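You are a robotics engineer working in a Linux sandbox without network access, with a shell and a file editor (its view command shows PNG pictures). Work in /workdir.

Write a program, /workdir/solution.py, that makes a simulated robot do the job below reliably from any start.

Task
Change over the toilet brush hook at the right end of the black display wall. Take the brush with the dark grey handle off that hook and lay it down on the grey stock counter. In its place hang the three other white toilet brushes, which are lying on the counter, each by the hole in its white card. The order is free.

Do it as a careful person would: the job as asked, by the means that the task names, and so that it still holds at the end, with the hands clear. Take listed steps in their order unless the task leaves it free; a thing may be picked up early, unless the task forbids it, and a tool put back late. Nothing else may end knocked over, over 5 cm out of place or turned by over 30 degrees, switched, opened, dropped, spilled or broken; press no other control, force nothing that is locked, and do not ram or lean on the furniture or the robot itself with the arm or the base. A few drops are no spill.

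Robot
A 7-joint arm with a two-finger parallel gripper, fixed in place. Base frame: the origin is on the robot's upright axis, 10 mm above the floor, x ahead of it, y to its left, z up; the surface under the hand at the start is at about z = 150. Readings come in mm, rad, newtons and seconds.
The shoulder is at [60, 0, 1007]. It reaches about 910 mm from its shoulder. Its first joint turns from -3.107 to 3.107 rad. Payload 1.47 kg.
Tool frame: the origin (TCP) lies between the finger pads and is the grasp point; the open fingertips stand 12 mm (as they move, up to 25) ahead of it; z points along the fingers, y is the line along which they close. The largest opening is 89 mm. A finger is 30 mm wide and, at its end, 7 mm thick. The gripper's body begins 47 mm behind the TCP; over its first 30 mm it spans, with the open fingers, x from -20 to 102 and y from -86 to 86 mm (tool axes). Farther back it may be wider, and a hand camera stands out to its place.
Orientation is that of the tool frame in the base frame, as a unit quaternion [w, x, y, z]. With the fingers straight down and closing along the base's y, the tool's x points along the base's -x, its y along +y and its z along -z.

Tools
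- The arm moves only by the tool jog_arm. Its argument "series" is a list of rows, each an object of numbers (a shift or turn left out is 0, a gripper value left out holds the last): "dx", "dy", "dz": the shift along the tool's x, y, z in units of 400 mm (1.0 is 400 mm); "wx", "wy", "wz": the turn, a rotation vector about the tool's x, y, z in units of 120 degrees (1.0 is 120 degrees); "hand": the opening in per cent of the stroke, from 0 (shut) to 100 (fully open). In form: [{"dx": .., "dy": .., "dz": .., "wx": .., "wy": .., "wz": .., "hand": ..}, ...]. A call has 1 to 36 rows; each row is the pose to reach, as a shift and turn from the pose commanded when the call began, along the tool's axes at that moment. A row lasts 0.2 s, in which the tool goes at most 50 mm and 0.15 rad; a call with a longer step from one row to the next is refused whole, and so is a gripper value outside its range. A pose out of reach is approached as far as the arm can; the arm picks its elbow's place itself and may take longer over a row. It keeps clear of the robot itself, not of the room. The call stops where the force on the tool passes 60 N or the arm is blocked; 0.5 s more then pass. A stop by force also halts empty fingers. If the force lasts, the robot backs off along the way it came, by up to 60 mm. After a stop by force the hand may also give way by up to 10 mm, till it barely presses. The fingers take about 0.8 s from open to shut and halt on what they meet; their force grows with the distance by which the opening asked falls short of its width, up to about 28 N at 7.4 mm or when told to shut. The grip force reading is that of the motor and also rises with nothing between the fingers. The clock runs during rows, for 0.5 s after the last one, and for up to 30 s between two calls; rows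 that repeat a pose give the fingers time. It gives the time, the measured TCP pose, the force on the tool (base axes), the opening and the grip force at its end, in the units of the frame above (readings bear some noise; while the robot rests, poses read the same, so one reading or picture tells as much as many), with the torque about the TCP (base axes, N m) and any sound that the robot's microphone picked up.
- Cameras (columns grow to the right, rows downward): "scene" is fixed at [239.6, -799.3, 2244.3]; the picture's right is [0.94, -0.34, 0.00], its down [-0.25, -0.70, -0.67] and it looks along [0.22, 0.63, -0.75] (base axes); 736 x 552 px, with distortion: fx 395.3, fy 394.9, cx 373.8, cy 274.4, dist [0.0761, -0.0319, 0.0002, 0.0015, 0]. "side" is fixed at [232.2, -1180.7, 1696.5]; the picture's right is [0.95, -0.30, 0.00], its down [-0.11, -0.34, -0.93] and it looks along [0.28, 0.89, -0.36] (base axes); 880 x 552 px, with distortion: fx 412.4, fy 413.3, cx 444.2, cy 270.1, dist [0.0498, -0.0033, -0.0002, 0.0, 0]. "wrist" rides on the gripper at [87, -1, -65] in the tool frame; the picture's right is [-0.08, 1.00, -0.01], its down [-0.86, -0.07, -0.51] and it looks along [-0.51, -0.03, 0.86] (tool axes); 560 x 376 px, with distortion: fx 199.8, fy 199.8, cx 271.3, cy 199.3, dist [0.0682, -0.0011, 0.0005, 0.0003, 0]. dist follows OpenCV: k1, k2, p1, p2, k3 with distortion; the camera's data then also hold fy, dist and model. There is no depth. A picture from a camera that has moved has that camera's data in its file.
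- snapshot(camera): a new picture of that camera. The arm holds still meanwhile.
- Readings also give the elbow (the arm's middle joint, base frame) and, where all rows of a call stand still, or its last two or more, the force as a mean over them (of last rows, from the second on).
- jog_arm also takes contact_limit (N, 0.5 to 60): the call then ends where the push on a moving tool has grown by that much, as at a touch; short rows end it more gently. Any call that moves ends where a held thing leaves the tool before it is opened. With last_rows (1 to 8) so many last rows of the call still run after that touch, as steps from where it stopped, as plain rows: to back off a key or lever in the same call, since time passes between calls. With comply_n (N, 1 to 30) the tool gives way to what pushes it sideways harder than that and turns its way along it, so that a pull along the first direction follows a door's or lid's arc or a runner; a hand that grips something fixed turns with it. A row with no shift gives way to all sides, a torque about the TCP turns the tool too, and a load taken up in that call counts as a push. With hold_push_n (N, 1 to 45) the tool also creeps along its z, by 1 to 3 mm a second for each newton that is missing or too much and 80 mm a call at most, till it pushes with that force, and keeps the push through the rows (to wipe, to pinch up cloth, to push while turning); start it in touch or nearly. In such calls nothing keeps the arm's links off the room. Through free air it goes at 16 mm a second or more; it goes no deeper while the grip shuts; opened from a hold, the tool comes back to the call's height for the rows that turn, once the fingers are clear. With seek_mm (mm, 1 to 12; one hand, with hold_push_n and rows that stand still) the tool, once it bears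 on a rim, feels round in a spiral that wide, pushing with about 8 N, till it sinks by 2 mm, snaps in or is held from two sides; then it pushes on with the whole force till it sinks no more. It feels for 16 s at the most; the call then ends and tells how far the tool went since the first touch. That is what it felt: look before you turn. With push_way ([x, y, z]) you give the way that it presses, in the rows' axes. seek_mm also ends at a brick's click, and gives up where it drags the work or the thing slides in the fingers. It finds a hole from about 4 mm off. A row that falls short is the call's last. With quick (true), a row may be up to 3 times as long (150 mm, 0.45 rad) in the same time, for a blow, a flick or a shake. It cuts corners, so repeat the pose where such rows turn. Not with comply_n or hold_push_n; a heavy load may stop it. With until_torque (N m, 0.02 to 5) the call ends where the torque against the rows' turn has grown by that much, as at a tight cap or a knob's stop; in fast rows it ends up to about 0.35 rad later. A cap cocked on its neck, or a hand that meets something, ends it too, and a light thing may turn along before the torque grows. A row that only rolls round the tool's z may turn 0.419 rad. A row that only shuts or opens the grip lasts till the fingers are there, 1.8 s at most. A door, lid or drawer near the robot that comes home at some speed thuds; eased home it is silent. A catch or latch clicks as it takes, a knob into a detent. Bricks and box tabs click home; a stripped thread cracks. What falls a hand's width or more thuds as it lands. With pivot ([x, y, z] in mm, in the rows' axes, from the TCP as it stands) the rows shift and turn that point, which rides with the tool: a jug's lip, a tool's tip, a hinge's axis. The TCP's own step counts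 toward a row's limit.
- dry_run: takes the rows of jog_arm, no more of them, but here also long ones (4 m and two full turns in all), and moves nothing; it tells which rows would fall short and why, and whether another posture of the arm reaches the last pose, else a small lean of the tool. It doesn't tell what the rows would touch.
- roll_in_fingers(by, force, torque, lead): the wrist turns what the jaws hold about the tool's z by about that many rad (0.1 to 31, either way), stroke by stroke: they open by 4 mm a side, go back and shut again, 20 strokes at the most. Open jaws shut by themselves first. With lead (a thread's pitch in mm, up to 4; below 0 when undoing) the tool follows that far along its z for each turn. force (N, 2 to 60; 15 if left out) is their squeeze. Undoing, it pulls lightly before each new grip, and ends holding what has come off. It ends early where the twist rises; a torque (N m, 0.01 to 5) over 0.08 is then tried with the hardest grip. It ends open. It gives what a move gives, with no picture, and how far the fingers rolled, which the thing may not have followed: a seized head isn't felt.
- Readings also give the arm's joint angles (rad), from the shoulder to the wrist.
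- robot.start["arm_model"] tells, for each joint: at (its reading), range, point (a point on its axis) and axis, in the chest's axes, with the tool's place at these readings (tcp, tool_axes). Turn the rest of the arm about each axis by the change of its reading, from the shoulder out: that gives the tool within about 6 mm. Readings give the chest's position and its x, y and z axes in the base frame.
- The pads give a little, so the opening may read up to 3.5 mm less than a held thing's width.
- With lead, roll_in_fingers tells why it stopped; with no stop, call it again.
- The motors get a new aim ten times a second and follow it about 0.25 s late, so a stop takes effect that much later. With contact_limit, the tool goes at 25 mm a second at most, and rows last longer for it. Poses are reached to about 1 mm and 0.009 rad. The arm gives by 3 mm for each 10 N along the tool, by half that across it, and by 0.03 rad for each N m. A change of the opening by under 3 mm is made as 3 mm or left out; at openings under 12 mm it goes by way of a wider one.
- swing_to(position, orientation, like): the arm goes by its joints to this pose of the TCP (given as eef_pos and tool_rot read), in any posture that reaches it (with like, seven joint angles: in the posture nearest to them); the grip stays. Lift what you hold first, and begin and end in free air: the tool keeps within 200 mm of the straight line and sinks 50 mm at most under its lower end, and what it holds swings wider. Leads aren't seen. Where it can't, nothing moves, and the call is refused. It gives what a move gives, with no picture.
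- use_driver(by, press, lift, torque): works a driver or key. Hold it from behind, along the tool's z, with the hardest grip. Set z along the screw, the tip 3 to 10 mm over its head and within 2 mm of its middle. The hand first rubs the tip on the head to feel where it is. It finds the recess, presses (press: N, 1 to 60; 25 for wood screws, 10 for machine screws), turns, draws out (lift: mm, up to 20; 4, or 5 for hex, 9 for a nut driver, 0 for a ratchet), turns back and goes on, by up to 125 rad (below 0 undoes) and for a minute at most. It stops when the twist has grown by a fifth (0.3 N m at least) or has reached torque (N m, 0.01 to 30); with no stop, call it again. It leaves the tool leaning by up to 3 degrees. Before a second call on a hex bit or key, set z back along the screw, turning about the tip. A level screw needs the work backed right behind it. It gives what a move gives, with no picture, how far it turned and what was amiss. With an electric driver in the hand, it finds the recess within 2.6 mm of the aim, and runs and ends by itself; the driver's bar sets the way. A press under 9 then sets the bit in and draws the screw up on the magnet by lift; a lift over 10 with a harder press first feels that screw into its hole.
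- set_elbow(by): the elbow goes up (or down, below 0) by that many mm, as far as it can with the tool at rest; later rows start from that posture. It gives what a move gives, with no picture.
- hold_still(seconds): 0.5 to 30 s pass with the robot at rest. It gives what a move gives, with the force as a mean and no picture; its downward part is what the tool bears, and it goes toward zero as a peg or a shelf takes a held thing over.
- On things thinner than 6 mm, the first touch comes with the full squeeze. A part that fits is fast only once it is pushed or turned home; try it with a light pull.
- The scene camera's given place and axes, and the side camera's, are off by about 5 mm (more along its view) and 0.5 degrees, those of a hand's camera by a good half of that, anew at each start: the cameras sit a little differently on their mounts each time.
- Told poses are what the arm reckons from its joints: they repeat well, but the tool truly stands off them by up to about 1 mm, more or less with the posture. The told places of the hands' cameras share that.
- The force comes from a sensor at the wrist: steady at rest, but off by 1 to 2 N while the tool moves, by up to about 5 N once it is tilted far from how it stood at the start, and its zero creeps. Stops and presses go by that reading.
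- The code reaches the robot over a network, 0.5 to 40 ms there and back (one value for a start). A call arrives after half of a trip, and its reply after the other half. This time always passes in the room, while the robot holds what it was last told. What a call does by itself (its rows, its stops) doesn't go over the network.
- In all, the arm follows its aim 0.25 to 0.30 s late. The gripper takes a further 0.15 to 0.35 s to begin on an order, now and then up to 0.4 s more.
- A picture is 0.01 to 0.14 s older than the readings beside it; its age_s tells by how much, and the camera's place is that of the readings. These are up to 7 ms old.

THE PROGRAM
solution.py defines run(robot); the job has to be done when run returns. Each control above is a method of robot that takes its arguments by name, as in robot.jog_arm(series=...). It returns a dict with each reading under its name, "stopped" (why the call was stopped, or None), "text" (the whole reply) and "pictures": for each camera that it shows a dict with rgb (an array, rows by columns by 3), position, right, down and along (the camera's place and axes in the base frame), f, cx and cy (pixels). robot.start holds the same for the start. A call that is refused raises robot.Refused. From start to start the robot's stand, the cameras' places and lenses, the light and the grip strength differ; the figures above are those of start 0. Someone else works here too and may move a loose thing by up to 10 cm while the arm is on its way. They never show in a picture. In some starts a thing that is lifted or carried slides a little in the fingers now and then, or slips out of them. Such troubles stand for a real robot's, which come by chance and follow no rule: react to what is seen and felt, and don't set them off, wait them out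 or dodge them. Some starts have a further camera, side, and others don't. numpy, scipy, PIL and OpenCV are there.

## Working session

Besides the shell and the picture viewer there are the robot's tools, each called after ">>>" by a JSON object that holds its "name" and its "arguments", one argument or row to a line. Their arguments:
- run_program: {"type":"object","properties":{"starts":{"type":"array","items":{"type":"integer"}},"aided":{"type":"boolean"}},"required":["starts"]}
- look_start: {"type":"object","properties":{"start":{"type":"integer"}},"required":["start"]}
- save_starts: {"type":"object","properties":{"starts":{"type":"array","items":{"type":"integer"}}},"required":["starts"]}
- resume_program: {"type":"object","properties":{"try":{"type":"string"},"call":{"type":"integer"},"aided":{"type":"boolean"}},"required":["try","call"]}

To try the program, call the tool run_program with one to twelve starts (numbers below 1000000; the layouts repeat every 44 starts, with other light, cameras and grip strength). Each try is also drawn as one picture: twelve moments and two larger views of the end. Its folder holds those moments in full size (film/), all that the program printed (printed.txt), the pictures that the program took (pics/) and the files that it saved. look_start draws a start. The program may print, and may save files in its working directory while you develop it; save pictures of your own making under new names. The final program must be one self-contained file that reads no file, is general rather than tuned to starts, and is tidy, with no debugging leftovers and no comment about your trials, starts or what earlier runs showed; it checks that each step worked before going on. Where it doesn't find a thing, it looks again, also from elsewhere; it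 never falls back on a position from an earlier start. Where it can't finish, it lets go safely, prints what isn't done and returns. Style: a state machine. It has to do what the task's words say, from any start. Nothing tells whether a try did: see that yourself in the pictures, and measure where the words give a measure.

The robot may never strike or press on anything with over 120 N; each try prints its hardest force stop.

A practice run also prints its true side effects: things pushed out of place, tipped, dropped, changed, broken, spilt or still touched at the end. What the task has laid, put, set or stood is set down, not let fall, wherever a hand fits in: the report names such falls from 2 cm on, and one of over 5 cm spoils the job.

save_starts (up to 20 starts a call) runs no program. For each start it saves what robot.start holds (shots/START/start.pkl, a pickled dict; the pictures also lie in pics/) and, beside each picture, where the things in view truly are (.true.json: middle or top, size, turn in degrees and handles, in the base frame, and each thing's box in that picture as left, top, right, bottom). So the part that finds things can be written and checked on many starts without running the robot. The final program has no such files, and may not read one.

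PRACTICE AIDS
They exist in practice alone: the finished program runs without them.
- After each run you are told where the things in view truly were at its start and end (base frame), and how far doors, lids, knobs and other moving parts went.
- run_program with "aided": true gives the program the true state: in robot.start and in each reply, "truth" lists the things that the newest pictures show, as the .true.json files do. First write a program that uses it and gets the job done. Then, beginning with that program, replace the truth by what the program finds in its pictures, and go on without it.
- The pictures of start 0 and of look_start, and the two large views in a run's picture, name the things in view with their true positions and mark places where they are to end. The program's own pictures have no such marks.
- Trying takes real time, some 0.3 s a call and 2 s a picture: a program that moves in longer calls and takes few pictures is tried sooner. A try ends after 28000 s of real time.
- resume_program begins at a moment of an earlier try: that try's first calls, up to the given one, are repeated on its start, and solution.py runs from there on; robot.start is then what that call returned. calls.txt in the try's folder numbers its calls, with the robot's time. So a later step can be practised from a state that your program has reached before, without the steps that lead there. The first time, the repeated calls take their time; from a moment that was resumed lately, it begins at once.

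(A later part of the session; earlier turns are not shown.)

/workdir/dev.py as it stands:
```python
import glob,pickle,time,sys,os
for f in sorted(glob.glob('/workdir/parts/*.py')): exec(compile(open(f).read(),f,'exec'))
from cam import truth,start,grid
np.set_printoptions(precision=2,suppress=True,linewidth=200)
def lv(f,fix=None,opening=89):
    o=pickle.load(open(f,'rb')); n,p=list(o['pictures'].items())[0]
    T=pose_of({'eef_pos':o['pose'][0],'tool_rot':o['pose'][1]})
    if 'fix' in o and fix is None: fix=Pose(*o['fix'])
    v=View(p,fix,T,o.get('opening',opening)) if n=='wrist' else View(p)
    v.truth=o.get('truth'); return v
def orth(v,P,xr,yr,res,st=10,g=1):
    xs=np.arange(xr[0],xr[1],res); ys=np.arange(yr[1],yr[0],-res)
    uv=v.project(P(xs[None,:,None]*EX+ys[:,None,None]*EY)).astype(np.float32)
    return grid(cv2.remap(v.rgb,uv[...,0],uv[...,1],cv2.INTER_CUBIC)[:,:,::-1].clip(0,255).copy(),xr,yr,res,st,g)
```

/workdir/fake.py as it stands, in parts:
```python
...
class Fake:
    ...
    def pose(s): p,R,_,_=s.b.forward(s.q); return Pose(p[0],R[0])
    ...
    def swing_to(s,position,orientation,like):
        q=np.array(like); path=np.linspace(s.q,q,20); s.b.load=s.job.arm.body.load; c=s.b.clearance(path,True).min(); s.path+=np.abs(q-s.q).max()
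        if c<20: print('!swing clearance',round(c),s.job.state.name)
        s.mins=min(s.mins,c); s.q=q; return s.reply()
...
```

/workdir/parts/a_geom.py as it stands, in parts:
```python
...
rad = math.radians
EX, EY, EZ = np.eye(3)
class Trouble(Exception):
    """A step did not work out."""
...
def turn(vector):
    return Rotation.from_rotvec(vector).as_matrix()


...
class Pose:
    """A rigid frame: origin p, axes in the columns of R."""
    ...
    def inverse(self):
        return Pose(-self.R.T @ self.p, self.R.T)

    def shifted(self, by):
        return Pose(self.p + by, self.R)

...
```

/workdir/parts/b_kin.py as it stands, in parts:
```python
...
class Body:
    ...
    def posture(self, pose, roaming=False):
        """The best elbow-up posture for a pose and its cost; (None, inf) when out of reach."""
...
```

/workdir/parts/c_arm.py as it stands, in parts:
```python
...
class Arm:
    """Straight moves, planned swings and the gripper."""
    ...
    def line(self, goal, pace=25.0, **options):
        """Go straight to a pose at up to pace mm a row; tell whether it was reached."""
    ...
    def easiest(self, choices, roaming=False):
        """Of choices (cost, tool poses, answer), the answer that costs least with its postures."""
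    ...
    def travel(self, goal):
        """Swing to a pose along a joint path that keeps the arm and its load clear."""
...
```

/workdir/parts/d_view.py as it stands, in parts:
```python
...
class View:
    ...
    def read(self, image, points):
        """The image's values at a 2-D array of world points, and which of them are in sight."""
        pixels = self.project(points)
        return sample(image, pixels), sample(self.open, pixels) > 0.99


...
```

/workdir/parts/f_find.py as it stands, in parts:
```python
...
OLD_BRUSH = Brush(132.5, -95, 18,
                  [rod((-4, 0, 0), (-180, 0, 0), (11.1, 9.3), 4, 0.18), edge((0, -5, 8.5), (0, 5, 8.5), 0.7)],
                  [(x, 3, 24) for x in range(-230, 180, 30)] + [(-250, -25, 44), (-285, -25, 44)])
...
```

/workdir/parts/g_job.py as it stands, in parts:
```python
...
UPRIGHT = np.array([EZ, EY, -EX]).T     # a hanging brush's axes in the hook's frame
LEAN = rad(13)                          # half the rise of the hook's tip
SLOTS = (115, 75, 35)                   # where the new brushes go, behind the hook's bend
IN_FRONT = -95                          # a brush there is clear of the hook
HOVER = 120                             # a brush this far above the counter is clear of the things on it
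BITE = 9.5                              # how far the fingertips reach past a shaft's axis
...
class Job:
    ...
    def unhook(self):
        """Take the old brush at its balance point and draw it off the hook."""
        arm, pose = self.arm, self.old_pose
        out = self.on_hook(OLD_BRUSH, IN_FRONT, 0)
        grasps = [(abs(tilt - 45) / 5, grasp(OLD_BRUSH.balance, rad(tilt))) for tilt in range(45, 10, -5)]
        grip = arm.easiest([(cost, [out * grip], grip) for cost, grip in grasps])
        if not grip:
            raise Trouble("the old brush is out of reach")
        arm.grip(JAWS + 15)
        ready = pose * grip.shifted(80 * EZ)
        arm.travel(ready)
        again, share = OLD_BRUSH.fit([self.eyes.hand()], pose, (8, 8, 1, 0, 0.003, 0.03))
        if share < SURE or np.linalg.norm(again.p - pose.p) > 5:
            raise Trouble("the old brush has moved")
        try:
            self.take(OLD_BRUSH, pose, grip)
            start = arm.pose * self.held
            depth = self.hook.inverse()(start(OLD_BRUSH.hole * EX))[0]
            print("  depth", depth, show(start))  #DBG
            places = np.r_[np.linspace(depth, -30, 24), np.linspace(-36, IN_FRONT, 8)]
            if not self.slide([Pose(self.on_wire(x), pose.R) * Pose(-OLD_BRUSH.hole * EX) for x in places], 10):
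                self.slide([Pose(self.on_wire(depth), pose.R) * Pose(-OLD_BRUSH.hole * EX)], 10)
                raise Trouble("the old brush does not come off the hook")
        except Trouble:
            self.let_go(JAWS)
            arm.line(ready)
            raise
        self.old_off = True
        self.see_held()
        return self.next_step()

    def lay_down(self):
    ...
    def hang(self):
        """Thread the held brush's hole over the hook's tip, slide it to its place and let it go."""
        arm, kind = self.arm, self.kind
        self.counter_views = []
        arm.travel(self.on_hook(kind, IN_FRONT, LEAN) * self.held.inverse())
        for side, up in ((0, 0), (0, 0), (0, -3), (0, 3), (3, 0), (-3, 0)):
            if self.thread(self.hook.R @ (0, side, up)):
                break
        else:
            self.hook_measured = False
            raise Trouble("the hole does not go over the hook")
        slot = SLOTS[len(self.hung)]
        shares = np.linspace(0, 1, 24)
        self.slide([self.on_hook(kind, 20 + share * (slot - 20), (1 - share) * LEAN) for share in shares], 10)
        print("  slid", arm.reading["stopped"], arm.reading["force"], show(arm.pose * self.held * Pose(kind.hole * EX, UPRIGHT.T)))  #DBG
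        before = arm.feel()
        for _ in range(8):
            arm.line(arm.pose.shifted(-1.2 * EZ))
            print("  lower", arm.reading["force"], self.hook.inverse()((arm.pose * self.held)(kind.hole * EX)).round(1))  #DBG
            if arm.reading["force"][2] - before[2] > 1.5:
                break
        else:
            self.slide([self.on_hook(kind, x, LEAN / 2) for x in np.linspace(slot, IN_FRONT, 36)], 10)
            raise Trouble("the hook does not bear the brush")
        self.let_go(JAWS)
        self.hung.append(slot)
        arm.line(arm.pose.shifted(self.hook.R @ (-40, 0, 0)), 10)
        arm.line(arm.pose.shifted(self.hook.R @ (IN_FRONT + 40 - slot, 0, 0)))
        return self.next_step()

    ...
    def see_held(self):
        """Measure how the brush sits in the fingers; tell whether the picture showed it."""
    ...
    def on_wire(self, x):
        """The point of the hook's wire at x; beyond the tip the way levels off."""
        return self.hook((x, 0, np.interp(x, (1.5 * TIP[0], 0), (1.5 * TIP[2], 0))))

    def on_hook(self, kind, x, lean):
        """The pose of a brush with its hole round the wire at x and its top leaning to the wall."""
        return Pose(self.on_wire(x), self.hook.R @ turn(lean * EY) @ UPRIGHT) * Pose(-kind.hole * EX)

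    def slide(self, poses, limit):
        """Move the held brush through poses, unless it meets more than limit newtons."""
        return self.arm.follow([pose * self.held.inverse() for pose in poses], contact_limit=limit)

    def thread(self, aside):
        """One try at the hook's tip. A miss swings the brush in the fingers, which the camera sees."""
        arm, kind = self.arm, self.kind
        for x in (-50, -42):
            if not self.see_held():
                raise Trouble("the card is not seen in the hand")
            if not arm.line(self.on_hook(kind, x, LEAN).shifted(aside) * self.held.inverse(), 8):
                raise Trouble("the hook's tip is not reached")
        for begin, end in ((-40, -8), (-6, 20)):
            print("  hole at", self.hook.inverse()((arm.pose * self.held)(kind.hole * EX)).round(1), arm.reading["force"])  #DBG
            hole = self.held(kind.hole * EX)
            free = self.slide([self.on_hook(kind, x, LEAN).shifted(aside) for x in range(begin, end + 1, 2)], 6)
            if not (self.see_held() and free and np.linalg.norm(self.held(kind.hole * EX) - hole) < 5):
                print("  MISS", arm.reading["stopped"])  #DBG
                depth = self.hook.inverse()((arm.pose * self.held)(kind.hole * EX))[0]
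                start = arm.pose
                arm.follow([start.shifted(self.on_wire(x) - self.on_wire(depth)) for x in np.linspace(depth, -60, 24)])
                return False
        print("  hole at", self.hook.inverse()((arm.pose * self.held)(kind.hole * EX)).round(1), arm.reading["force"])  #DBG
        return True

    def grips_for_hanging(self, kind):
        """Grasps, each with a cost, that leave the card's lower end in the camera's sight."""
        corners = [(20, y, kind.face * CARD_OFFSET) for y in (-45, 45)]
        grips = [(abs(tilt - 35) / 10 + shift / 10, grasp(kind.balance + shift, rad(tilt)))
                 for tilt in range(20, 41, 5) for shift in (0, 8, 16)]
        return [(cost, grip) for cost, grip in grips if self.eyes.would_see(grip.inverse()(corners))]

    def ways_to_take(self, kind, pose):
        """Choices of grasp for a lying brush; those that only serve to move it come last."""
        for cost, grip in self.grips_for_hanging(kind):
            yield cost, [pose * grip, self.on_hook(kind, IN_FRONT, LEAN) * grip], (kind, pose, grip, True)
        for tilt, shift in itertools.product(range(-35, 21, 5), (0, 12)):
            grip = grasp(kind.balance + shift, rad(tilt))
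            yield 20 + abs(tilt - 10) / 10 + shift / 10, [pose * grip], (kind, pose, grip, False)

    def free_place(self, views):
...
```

View /workdir/v/a.png

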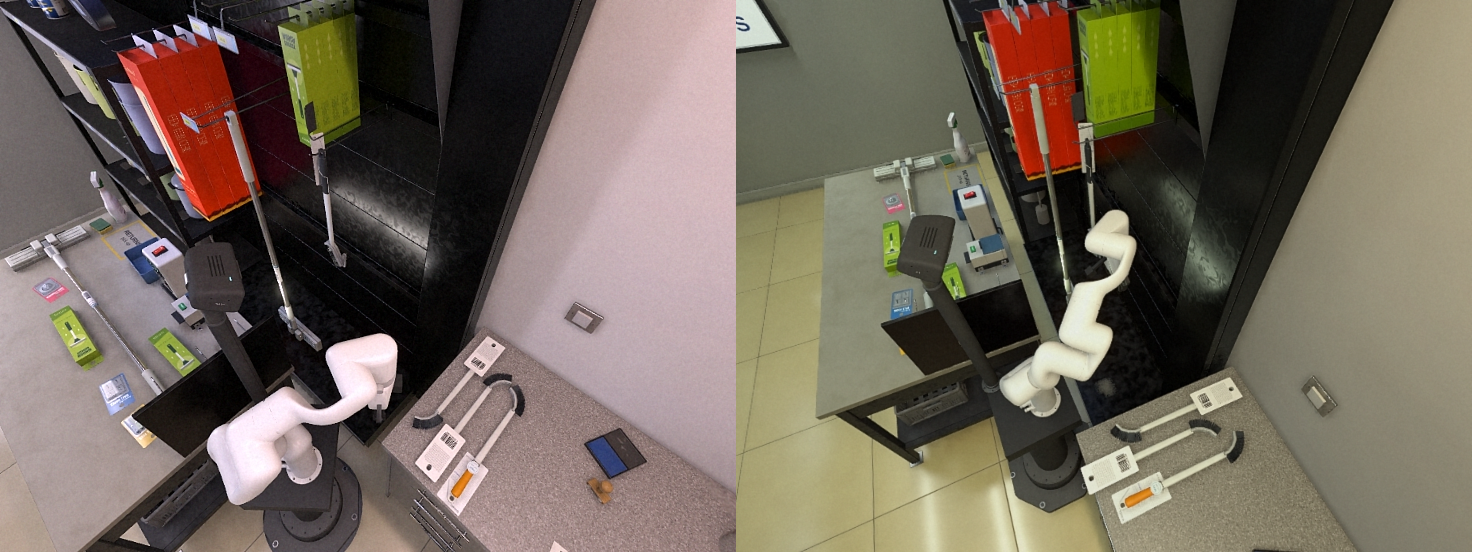

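```bash
cd /workdir; python3 - <<'E'
s=open('parts/g_job.py').read()
s=s.replace('''LEAN = rad(13)                          # half the rise of the hook's tip
''','''# Ways (cost, turn) to hold a brush at the hook's tip. Leaning by half the tip's rise suits the hole
# best; less lean or some twist leaves more room between the wrist and the robot's mast.
ATTITUDES = [((13 - lean) / 3 + twist / 8, np.radians((0, lean, twist))) for lean in (13, 10, 7) for twist in (0, 5, 10)]
''').replace('''IN_FRONT = -95                          # a brush there is clear of the hook
''','''IN_FRONT = -45                          # a new brush there is just clear of the tip
BESIDE = np.array([-10, -90, 0])        # from there to where it waits
''')
s=s.replace('out = self.on_hook(OLD_BRUSH, IN_FRONT, 0)','out = self.on_hook(OLD_BRUSH, IN_FRONT - 35)').replace('np.linspace(-36, IN_FRONT, 8)','np.linspace(-36, IN_FRONT - 35, 8)')
s=s.replace('''        self.old_off = True
        self.see_held()
''','''        self.old_off = True
        arm.line(arm.pose.shifted(self.hook.R @ BESIDE))
        self.see_held()
''')
a=s.index('        arm.travel(self.on_hook(kind, IN_FRONT, LEAN)'); b=s.index('        print("  slid"')
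s=s[:a]+'''        attitude = arm.easiest([(cost, self.hanging_poses(kind, self.held.inverse(), attitude), attitude)
                                for cost, attitude in ATTITUDES])
        print("  attitude", attitude is None or np.degrees(attitude))  #DBG
        if attitude is None:
            raise Trouble("the hook is out of reach with this grasp")
        arm.travel(self.hanging_poses(kind, self.held.inverse(), attitude)[0])
        for side, up in ((0, 0), (0, 0), (0, -3), (0, 3), (3, 0), (-3, 0)):
            if self.thread(attitude, self.hook.R @ (0, side, up)):
                break
        else:
            self.hook_measured = False
            raise Trouble("the hole does not go over the hook")
        slot = SLOTS[len(self.hung)]
        shares = np.linspace(0, 1, 24)
        self.slide([self.on_hook(kind, 20 + share * (slot - 20), (1 - share) * attitude) for share in shares], 10)
'''+s[b:]
s=s.replace('self.on_hook(kind, x, LEAN / 2)','self.on_hook(kind, x, attitude / 2)')
s=s.replace('(IN_FRONT + 40 - slot, 0, 0)','(IN_FRONT + 30 - slot, 0, 0)')
s=s.replace('''    def on_hook(self, kind, x, lean):
        """The pose of a brush with its hole round the wire at x and its top leaning to the wall."""
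        return Pose(self.on_wire(x), self.hook.R @ turn(lean * EY) @ UPRIGHT) * Pose(-kind.hole * EX)
''','''    def on_hook(self, kind, x, attitude=(0, 0, 0)):
        """The pose of a brush with its hole round the wire at x."""
        return Pose(self.on_wire(x), self.hook.R @ turn(attitude) @ UPRIGHT) * Pose(-kind.hole * EX)

    def hanging_poses(self, kind, grip, attitude):
        """The tool's poses with a brush beside the hook's tip and in front of it."""
        front = self.on_hook(kind, IN_FRONT, attitude) * grip
        return [front.shifted(self.hook.R @ BESIDE), front]
''')
s=s.replace('def thread(self, aside):','def thread(self, attitude, aside):').replace('self.on_hook(kind, x, LEAN)','self.on_hook(kind, x, attitude)').replace('for x in (-50, -42):','for x in (IN_FRONT - 5, IN_FRONT):').replace('((-40, -8), (-6, 20))','((IN_FRONT + 3, -8), (-6, 20))').replace('np.linspace(depth, -60, 24)','np.linspace(depth, IN_FRONT - 5, 24)')
s=s.replace('for tilt in range(20, 41, 5) for shift','for tilt in range(20, 46, 5) for shift')
s=s.replace('''        for cost, grip in self.grips_for_hanging(kind):
            yield cost, [pose * grip, self.on_hook(kind, IN_FRONT, LEAN) * grip], (kind, pose, grip, True)
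''','''        for cost, grip in self.grips_for_hanging(kind):
            if self.arm.body.posture(pose * grip)[1] < Arm.STRAIN:
                for extra, attitude in ATTITUDES:
                    poses = [pose * grip, *self.hanging_poses(kind, grip, attitude)]
                    yield cost + extra, poses, (kind, pose, grip, True)
''')
open('parts/g_job.py','w').write(s)
E
sed -i 's/if c<20: print/if c<10: print/' fake.py
sed -i 's/if l.startswith(.  take.)),flush/if l.startswith("  take")),[l[15:-1] for l in L if l.startswith("  attitude") and "13.  0." not in l],flush/' fake.py
export OMP_NUM_THREADS=1; timeout 560 python3 fake.py $(seq 0 21) > /tmp/a.txt 2>&1 & timeout 560 python3 fake.py $(seq 22 43) > /tmp/b.txt 2>&1; wait; cat /tmp/a.txt /tmp/b.txt | cut -c1-200
```

```text
#0 hung 3 swing 13 jog 23 strain 3.9 calls 139 pics 66 path 56 vias 11 cpu 20 35 T 25 T -10  35 T []
#1 hung 3 swing 13 jog 24 strain 3.6 calls 120 pics 58 path 47 vias 7 cpu 11 40 T 40 T 20 T []
#2 hung 3 swing 12 jog 24 strain 4.3 calls 122 pics 58 path 44 vias 9 cpu 12 35 T 40 T 20 T []
     !jog unreachable PICK
#3 hung 3 swing 11 jog 24 strain 4.4 calls 123 pics 58 path 48 vias 11 cpu 14 35 T 35 T 20 T []
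     !jog unreachable PICK
#4 hung 3 swing 20 jog 24 strain 4.0 calls 135 pics 58 path 51 vias 16 cpu 42 25 T 25 T 20 T ['7. 0.', '7. 0.', '7. 0.']
#5 hung 3 swing -6 jog -6 strain 3.5 calls 159 pics 74 path 67 vias 12 cpu 18 35 T 0 Fa 35 T -15  35 T []
     !swing clearance -6 LAY_DOWN
#6 hung 3 swing 10 jog 6 strain 5.8 calls 144 pics 66 path 61 vias 12 cpu 36 45 T 25 T 5 Fa 45 T ['  7. 10.', '  7. 10.', '  7. 10.']
#7 hung 3 swing 18 jog 21 strain 3.9 calls 141 pics 66 path 58 vias 10 cpu 13 40 T 35 T 0 Fa 35 T []
#8 hung 3 swing 10 jog 22 strain 4.4 calls 125 pics 58 path 49 vias 10 cpu 12 45 T 45 T 25 T []
     !swing clearance 10 HANG
     !jog unreachable PICK
#9 hung 3 swing -12 jog 22 strain 4.3 calls 145 pics 66 path 61 vias 12 cpu 20 35 T 35 T 5 Fa 35 T []
     !swing clearance -12 SURVEY
#10 hung 0 swing 1 jog 1 strain 3.0 calls 454 pics 207 path 139 vias 30 cpu 250 10 F 10 F 10 F 10 F 10 F 10 F 10 F 10 F 10 F 10 F 10 F 10 F 10 F 10 F 10 F 10 F 10 F 10 F 10 F 10 F 10 F 10 F 10 F []
     !swing clearance 1 LAY_DOWN
#11 hung 3 swing 18 jog 19 strain 3.5 calls 141 pics 66 path 66 vias 8 cpu 25 35 T 35 T -5 F 30 T []
#12 hung 3 swing 17 jog 21 strain 4.4 calls 143 pics 66 path 58 vias 11 cpu 15 35 T 30 T 0 Fa 35 T []
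#13 hung 3 swing 18 jog 22 strain 4.2 calls 146 pics 66 path 65 vias 14 cpu 21 35 T 35 T 5 Fa 35 T []
#14 hung 3 swing -33 jog 22 strain 4.0 calls 141 pics 66 path 62 vias 11 cpu 23 35 T 30 T -5 F 35 T []
     !swing clearance -33 SURVEY
#15 hung 3 swing 16 jog 22 strain 4.2 calls 146 pics 66 path 64 vias 14 cpu 19 45 T 40 T 5 Fa 35 T []
#22 hung 3 swing 19 jog 23 strain 4.3 calls 162 pics 74 path 66 vias 13 cpu 17 40 T 10 F 40 T -20  35 T []
#23 hung 3 swing 16 jog 22 strain 4.1 calls 139 pics 66 path 58 vias 9 cpu 16 45 T 30 T -5 F 35 T []
#24 hung 0 swing 4 jog 11 strain 3.1 calls 456 pics 207 path 136 vias 29 cpu 216 10 F 10 F 10 F 10 F 10 F 10 F 10 F 10 F 10 F 10 F 10 F 10 F 10 F 10 F 10 F 10 F 10 F 10 F 10 F 10 F 10 F 10 F 10 F []
     !swing clearance 4 SURVEY
#25 hung 3 swing 20 jog 24 strain 3.8 calls 122 pics 58 path 46 vias 9 cpu 12 35 T 30 T 20 T []
#26 hung 3 swing 12 jog 12 strain 4.0 calls 159 pics 74 path 64 vias 12 cpu 17 40 T 10 F 40 T -15  35 T []
#27 hung 3 swing 13 jog 23 strain 3.8 calls 140 pics 66 path 54 vias 11 cpu 15 35 T 20 T -10  35 T []
#28 hung 3 swing 14 jog 24 strain 4.1 calls 121 pics 58 path 46 vias 8 cpu 11 40 T 40 T 20 T []
#29 hung 3 swing 13 jog 24 strain 4.2 calls 139 pics 66 path 55 vias 11 cpu 16 35 T 20 T -15  35 T []
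#30 hung 3 swing 15 jog 22 strain 3.4 calls 144 pics 66 path 56 vias 12 cpu 17 35 T 35 T 5 Fa 35 T []
#31 hung 3 swing 14 jog 16 strain 4.1 calls 123 pics 58 path 46 vias 9 cpu 21 35 T 35 T 20 T ['7. 0.', '7. 0.', '  7. 10.']
     !jog unreachable PICK
#32 hung 3 swing -8 jog -8 strain 4.2 calls 158 pics 74 path 67 vias 13 cpu 19 40 T 10 F 40 T -20  35 T []
     !swing clearance -8 LAY_DOWN
#33 hung 3 swing 10 jog 22 strain 4.2 calls 137 pics 66 path 53 vias 8 cpu 14 35 T 20 T 5 Fa 35 T []
     !swing clearance 10 HANG
#34 hung 3 swing 11 jog 22 strain 4.4 calls 147 pics 69 path 60 vias 11 cpu 15 45 T 40 T 10 F 35 T []
     FIND_OLD: the brush with the dark grey handle is not seen
#35 hung 3 swing 17 jog 19 strain 3.6 calls 140 pics 66 path 57 vias 12 cpu 17 35 T 20 T -10  35 T []
#36 hung 3 swing 16 jog 22 strain 4.3 calls 160 pics 74 path 67 vias 13 cpu 19 45 T 10 F 45 T -10  35 T []
#37 hung 3 swing 20 jog 24 strain 4.4 calls 129 pics 58 path 51 vias 10 cpu 15 40 T 35 T 30 T []
#38 hung 3 swing 14 jog 22 strain 5.8 calls 129 pics 58 path 49 vias 13 cpu 28 45 T 35 T 25 T [' 10.  0.', ' 10.  0.', '7. 0.']
#39 hung 3 swing 18 jog 22 strain 3.7 calls 142 pics 66 path 59 vias 9 cpu 23 35 T 30 T -5 F 35 T []
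#40 hung 3 swing 11 jog 24 strain 3.5 calls 126 pics 58 path 53 vias 13 cpu 17 35 T 35 T 20 T []
#41 hung 3 swing 15 jog 22 strain 3.9 calls 138 pics 66 path 58 vias 9 cpu 13 40 T 30 T -5 F 35 T []
#42 hung 3 swing 17 jog 21 strain 4.2 calls 137 pics 66 path 56 vias 9 cpu 17 35 T 25 T 0 Fa 35 T []
```

```bash
cd /workdir && ls && wc -l parts/* && cat mk.sh
```

```text
__pycache__
base.py
cam.py
crop.py
dev.py
ex1.py
ex2.py
ex3.py
ex4.py
exlib.py
fake.py
fix28.pkl
mk.sh
mont.py
parts
pics
reach.py
runs
shots
solution.py
start0
stats.py
t1.py
t10.py
t11.py
t12.py
t13.py
t2.py
t3.py
t4.py
t5.py
t6.py
t7.py
t8.py
t9.py
v
   72 parts/a_geom.py
  120 parts/b_kin.py
  127 parts/c_arm.py
  141 parts/d_view.py
   80 parts/e_fit.py
  152 parts/f_find.py
  550 parts/g_job.py
 1242 total
#!/bin/bash
cd /workdir
if [ "$1" = final ]; then cat parts/*.py | grep -v '#DBG' > solution.py; else cat parts/*.py > solution.py; fi
python3 -m py_compile solution.py && wc -l solution.py
```

```bash
cd /workdir && cat parts/a_geom.py parts/b_kin.py parts/c_arm.py
```

```text
import collections
import enum
import itertools
import math

import cv2
import numpy as np
from scipy import ndimage, optimize
from scipy.spatial.transform import Rotation

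# All lengths are in mm, all angles in radians unless wrapped in rad().
rad = math.radians
EX, EY, EZ = np.eye(3)


class Trouble(Exception):
    """A step did not work out."""


# ---------------------------------------------------------------- geometry

def turn(vector):
    return Rotation.from_rotvec(vector).as_matrix()


def turn_vector(matrix):
    return Rotation.from_matrix(matrix).as_rotvec()


def unit(vectors):
    return vectors / np.linalg.norm(vectors, axis=-1, keepdims=True)


class Pose:
    """A rigid frame: origin p, axes in the columns of R."""

    def __init__(self, p=(0, 0, 0), R=None):
        self.p = np.array(p, float)
        self.R = np.eye(3) if R is None else np.array(R, float)

    def __call__(self, points):
        return np.asarray(points, float) @ self.R.T + self.p

    def __mul__(self, other):
        return Pose(self(other.p), self.R @ other.R)

    def inverse(self):
        return Pose(-self.R.T @ self.p, self.R.T)

    def shifted(self, by):
        return Pose(self.p + by, self.R)

    def nudged(self, six):
        return self * Pose(six[:3], turn(six[3:6]))

    @property
    def yaw(self):
        return math.atan2(self.R[1, 0], self.R[0, 0])


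def level(p, yaw):
    return Pose(p, turn(yaw * EZ))


def pose_of(reply):
    w, x, y, z = reply["tool_rot"]
    return Pose(reply["eef_pos"], Rotation.from_quat([x, y, z, w]).as_matrix())


def facing(heading, tilt):
    """Tool axes with the camera towards a heading and the fingers tilted from straight down towards it."""
    return turn(heading * EZ) @ turn(-tilt * EY) @ np.diag([1.0, -1.0, -1.0])


# ---------------------------------------------------------------- the robot's body

def box_distance(points, low, high):
    gap = np.maximum(np.array(low) - points, points - np.array(high))
    return np.linalg.norm(np.maximum(gap, 0), axis=-1) + np.minimum(gap.max(axis=-1), 0)


def post_distance(points, x, y, radius, low, high):
    out = np.hypot(points[..., 0] - x, points[..., 1] - y) - radius
    over = np.maximum(low - points[..., 2], points[..., 2] - high)
    return np.hypot(np.maximum(out, 0), np.maximum(over, 0)) + np.minimum(np.maximum(out, over), 0)


class Body:
    """The arm's kinematics, and its clearance from the mast, the room and its load."""

    # Spheres (x, y, z, radius) round the gripper and its camera, in the tool frame.
    HAND = np.array([[0, 0, -190, 50], [0, 0, -130, 50], [0, 45, -70, 42], [0, -45, -70, 42],
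                     [85, 0, -80, 38], [0, 0, -8, 38]], float)
    # Upright cylinders (x, y, radius, low, high) from the chest: the mast and its head.
    MAST = ((-100, 170, 38, -400, 520), (-75, 150, 112, 498, 590))
    COLUMN = (60, 0, 70, -400, 0)
    WRIST, WRIST_OFFSET = (0, 0, -247), 76      # the wrist lies that far beside this point of the tool

    def __init__(self, start):
        model = start["arm_model"]
        self.chest = np.array(start["chest position"], float)
        self.zero = np.array(model["at"])
        self.limits = np.array(model["range"])
        self.points = np.array(model["point"]) + self.chest
        self.axes = unit(np.array(model["axis"]))
        self.tool = Pose(np.array(model["tcp"]) + self.chest,
                         turn(turn_vector(np.array(model["tool_axes"]).T)))
        self.shoulder = self.points[0]
        self.walls = []     # boxes to keep off always: (frame, low corner, high corner)
        self.goods = []     # boxes that the hand works in, and keeps off while it roams
        self.load = np.zeros((0, 4))    # spheres round what the hand holds, in the tool frame

    def forward(self, joints):
        """Tool places, tool axes, joint points and joint axes for rows of joint angles."""
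        joints = np.atleast_2d(joints)
        R = np.tile(np.eye(3), (len(joints), 1, 1))
        shift = np.zeros((len(joints), 3))
        points, axes = [], []
        for point, axis, angle in zip(self.points, self.axes, (joints - self.zero).T):
            points.append(R @ point + shift)
            axes.append(R @ axis)
            R = R @ turn(angle[:, None] * axis)
            shift = points[-1] - R @ point
        return R @ self.tool.p + shift, R @ self.tool.R, np.stack(points, 1), np.stack(axes, 1)

    def solve(self, pose, seeds):
        """The postures that reach a pose, each keeping its seed's third joint."""
        joints = np.array(np.atleast_2d(seeds), float)
        for _ in range(40):
            place, R, points, axes = self.forward(joints)
            error = np.c_[(pose.p - place) / 300, turn_vector(pose.R @ R.transpose(0, 2, 1))]
            done = np.linalg.norm(error, axis=1) < 1e-3
            if done.all():
                break
            J = np.concatenate([np.cross(axes, place[:, None] - points) / 300, axes], axis=2)
            J[:, 2] = 0
            step = (J @ np.linalg.solve(J.transpose(0, 2, 1) @ J + 1e-3 * np.eye(6), error[..., None]))[..., 0]
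            step /= np.maximum(1, np.abs(step).max(axis=1, keepdims=True) / 0.4)
            joints += step
            joints[:, :6] = np.clip(joints[:, :6], self.limits[:6, 0], self.limits[:6, 1])
            joints[:, 6] = (joints[:, 6] + math.pi) % math.tau - math.pi
        return joints[done]

    def spheres(self, joints):
        """Centres and radii of spheres that cover the moving links, and the tool's poses."""
        place, R, points, axes = self.forward(joints)
        shoulder, upper, elbow, wrist, flange = (points[:, i] for i in (0, 2, 3, 4, 6))
        chain = [(shoulder, 95), ((shoulder + upper) / 2, 70), (upper, 70), (elbow, 88),
                 (wrist - 270 * axes[:, 4], 70), (wrist - 180 * axes[:, 4], 55),
                 (wrist - 90 * axes[:, 4], 65), (wrist, 75), (flange - 97 * axes[:, 6], 55)]
        hand = place[:, None] + self.HAND[:, :3] @ R.transpose(0, 2, 1)
        centres = np.concatenate([np.stack([c for c, _ in chain], 1), hand], axis=1)
        return centres, np.r_[[r for _, r in chain], self.HAND[:, 3]], place, R

    def clearance(self, joints, roaming):
        """The least gap for each posture; the load and the goods count while roaming."""
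        centres, radii, place, R = self.spheres(joints)
        if roaming:
            centres = np.concatenate([centres, place[:, None] + self.load[:, :3] @ R.transpose(0, 2, 1)], axis=1)
            radii = np.r_[radii, self.load[:, 3]]
        apart = np.linalg.norm(centres[:, 11:, None] - centres[:, None, :6], axis=-1) - radii[:6]
        gaps = [apart.min(axis=2) - radii[11:], post_distance(centres[:, 7:] - self.chest, *self.COLUMN) - radii[7:]]
        gaps += [post_distance(centres - self.chest, *post) - radii for post in self.MAST]
        gaps += [box_distance(frame.inverse()(centres), low, high) - radii
                 for frame, low, high in self.walls + (self.goods if roaming else [])]
        return np.min([gap.min(axis=1) for gap in gaps], axis=0)

    def stretch(self, pose, shifts):
        """The least distance from the shoulder to the wrist, for a pose moved by each of many shifts."""
        local = (pose(self.WRIST) + shifts - self.shoulder) @ pose.R
        return np.hypot(np.hypot(local[:, 0], local[:, 1]) - self.WRIST_OFFSET, local[:, 2])

    def strain(self, joints):
        """How awkward each posture is: near joint ends, stretched, folded up or nearly singular."""
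        margin = np.minimum(joints - self.limits[:, 0], self.limits[:, 1] - joints).min(axis=1)
        wrist = self.forward(joints)[2][:, 4] - self.shoulder
        excess = [(0.4 - margin) / 0.15, (np.linalg.norm(wrist, axis=1) - 615) / 14, (joints[:, 3] - 2.4) / 0.15,
                  (170 - np.linalg.norm(wrist[:, :2], axis=1)) / 50, (0.5 - joints[:, 5]) / 0.2]
        return 0.3 * joints[:, 2] ** 2 + (np.maximum(excess, 0) ** 2).sum(axis=0)

    def posture(self, pose, roaming=False):
        """The best elbow-up posture for a pose and its cost; (None, inf) when out of reach."""
        wrist = pose(self.WRIST) - self.shoulder
        bearing = math.atan2(wrist[1], wrist[0])
        seeds = [[bearing - 0.8 * twist, 0.0, twist, 1.7, roll, 1.3, spin] for twist in np.linspace(-1.2, 1.2, 9)
                 for roll, spin in ((0, -1.6), (0, 1.6), (-1.7, 1.5), (1.7, -1.5))]
        found = self.solve(pose, seeds)
        found = found[found[:, 5] > 0.15]
        if not len(found):
            return None, math.inf
        costs = self.strain(found) + (np.maximum(0, 45 - self.clearance(found, roaming)) / 15) ** 2
        return found[costs.argmin()], float(costs.min())


# ---------------------------------------------------------------- moving

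class Arm:
    """Straight moves, planned swings and the gripper."""

    STROKE = 89.0
    STRAIN = 4.5        # the poorest posture that is accepted

    def __init__(self, robot):
        self.robot = robot
        self.body = Body(robot.start)
        self.reading = robot.start
        self.dice = np.random.default_rng(0)

    @property
    def pose(self):
        return pose_of(self.reading)

    @property
    def joints(self):
        return np.array(self.reading["joint angles"])

    @property
    def width(self):
        return self.reading["grip_width"]

    def follow(self, poses, origin=None, **options):
        """One row per pose. Rows count from origin, by default from where the tool is read."""
        back = (origin or self.pose).inverse()
        rows = []
        for pose in poses:
            step = back * pose
            values = np.r_[step.p / 400, turn_vector(step.R) / rad(120)]
            rows.append(dict(zip(("dx", "dy", "dz", "wx", "wy", "wz"), values.tolist())))
        self.reading = self.robot.jog_arm(series=rows, **options)
        return not self.reading["stopped"]

    def line(self, goal, pace=25.0, **options):
        """Go straight to a pose at up to pace mm a row; tell whether it was reached."""
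        start = self.pose
        shift, twist = goal.p - start.p, turn_vector(start.R.T @ goal.R)
        count = int(min(36, max(np.linalg.norm(shift) / pace, np.linalg.norm(twist) / 0.1) + 1))
        free = self.follow([Pose(start.p + share * shift, start.R @ turn(share * twist))
                            for share in np.arange(1, count + 1) / count], **options)
        miss = goal.inverse() * self.pose
        return free and np.linalg.norm(miss.p) < 4 and np.linalg.norm(turn_vector(miss.R)) < 0.04

    def grip(self, width):
        self.reading = self.robot.jog_arm(series=[{"hand": min(100.0, 100 * width / self.STROKE)}, {}])
        return self.width

    def feel(self, seconds=0.5):
        """The force on the tool, at rest."""
        self.reading = self.robot.hold_still(seconds=seconds)
        return np.array(self.reading["force"])

    def easiest(self, choices, roaming=False):
        """Of choices (cost, tool poses, answer), the answer that costs least with its postures."""
        best, least = None, math.inf
        for cost, poses, answer in sorted(choices, key=lambda choice: choice[0]):
            if cost >= least:
                break
            strains = [self.body.posture(pose, roaming)[1] for pose in poses]
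            if max(strains) < self.STRAIN and cost + sum(strains) < least:
                best, least = answer, cost + sum(strains)
        return best

    def within_reach(self, pose):
        """The pose, drawn towards the shoulder as far as the arm needs."""
        way = unit((self.body.shoulder - pose.p) * (1, 1, 0))
        nearer = (pose.shifted(step * way) for step in range(0, 100, 5))
        return next((near for near in nearer if self.body.posture(near)[1] < self.STRAIN), pose)

    def travel(self, goal):
        """Swing to a pose along a joint path that keeps the arm and its load clear."""
        end, _ = self.body.posture(goal, roaming=True)
        if end is None:
            raise Trouble("a pose is out of reach")
        for bends in (0, 1, 2, 1, 2, 3):
            route = self._route(self.joints, end, bends)
            if route is None:
                continue
            try:
                for leg in range(bends + 1):
                    self._swing(route[leg], route[leg + 1], goal if leg == bends else None)
                return
            except self.robot.Refused as refusal:
                print("REFUSED", refusal)  #DBG
                continue
        raise Trouble("there is no free way to a pose")

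    def _route(self, begin, end, bends):
        """A short, clear path of straight legs in joint space with so many bends, or None."""
        shares = np.linspace(0, 1, 37)
        ends = self.body.clearance(np.array([begin, end]), True)
        wanted = np.minimum(45, np.minimum(ends[0] + 120 * shares, ends[1] + 120 * shares[::-1]))
        blend = np.maximum(0, 1 - np.abs(shares[:, None] * (bends + 1) - np.arange(bends + 2)))
        best = np.linspace(begin, end, bends + 2)
        for spread in np.geomspace(0.6, 0.05, 14) if bends else ():
            routes = np.tile(best, (60, 1, 1))
            routes[1:, 1:-1] += spread * self.dice.normal(size=(59, bends, 7))
            paths = (blend @ routes).reshape(-1, 7)
            lack = np.maximum(0, wanted - self.body.clearance(paths, True).reshape(len(routes), -1))
            costs = (lack.max(axis=1) / 10 + lack.mean(axis=1) / 2
                     + self.body.strain(paths).reshape(len(routes), -1).mean(axis=1)
                     + np.sqrt((bends + 1) * (np.diff(routes, axis=1) ** 2).sum(axis=(1, 2))))
            best = routes[costs.argmin()]
        lack = (wanted - self.body.clearance(blend @ best, True)).max()
        if bends: print("VIA", bends, "lack", round(lack), "off", np.abs(best - np.linspace(begin, end, bends + 2)).max().round(2), ends.round())  #DBG
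        return best if lack < 12 else None

    def _swing(self, begin, end, goal):
        places, axes, _, _ = self.body.forward(begin + np.linspace(0, 1, 9)[:, None] * (end - begin))
        bulge = np.linalg.norm(places - np.linspace(places[0], places[-1], 9), axis=1).max()
        if bulge > 110 or places[:, 2].min() < min(places[0, 2], places[-1, 2]) - 30:
            self._swing(begin, (begin + end) / 2, None)
            self._swing((begin + end) / 2, end, goal)
            return
        goal = goal or Pose(places[-1], axes[-1])
        x, y, z, w = Rotation.from_matrix(goal.R).as_quat().tolist()
        t0 = self.reading["time"]  #DBG
        self.reading = self.robot.swing_to(position=goal.p.tolist(), orientation=[w, x, y, z], like=end.tolist())
        print("  swing", round(self.reading["time"] - t0, 1), "s dq", np.abs(end - begin).max().round(2), "qerr", np.abs(end - self.joints).max().round(2), "perr", (self.pose.p - goal.p).round(1), self.reading["stopped"])  #DBG
        if self.reading["stopped"]:
            raise Trouble(f"a swing was stopped: {self.reading['stopped']}")
```

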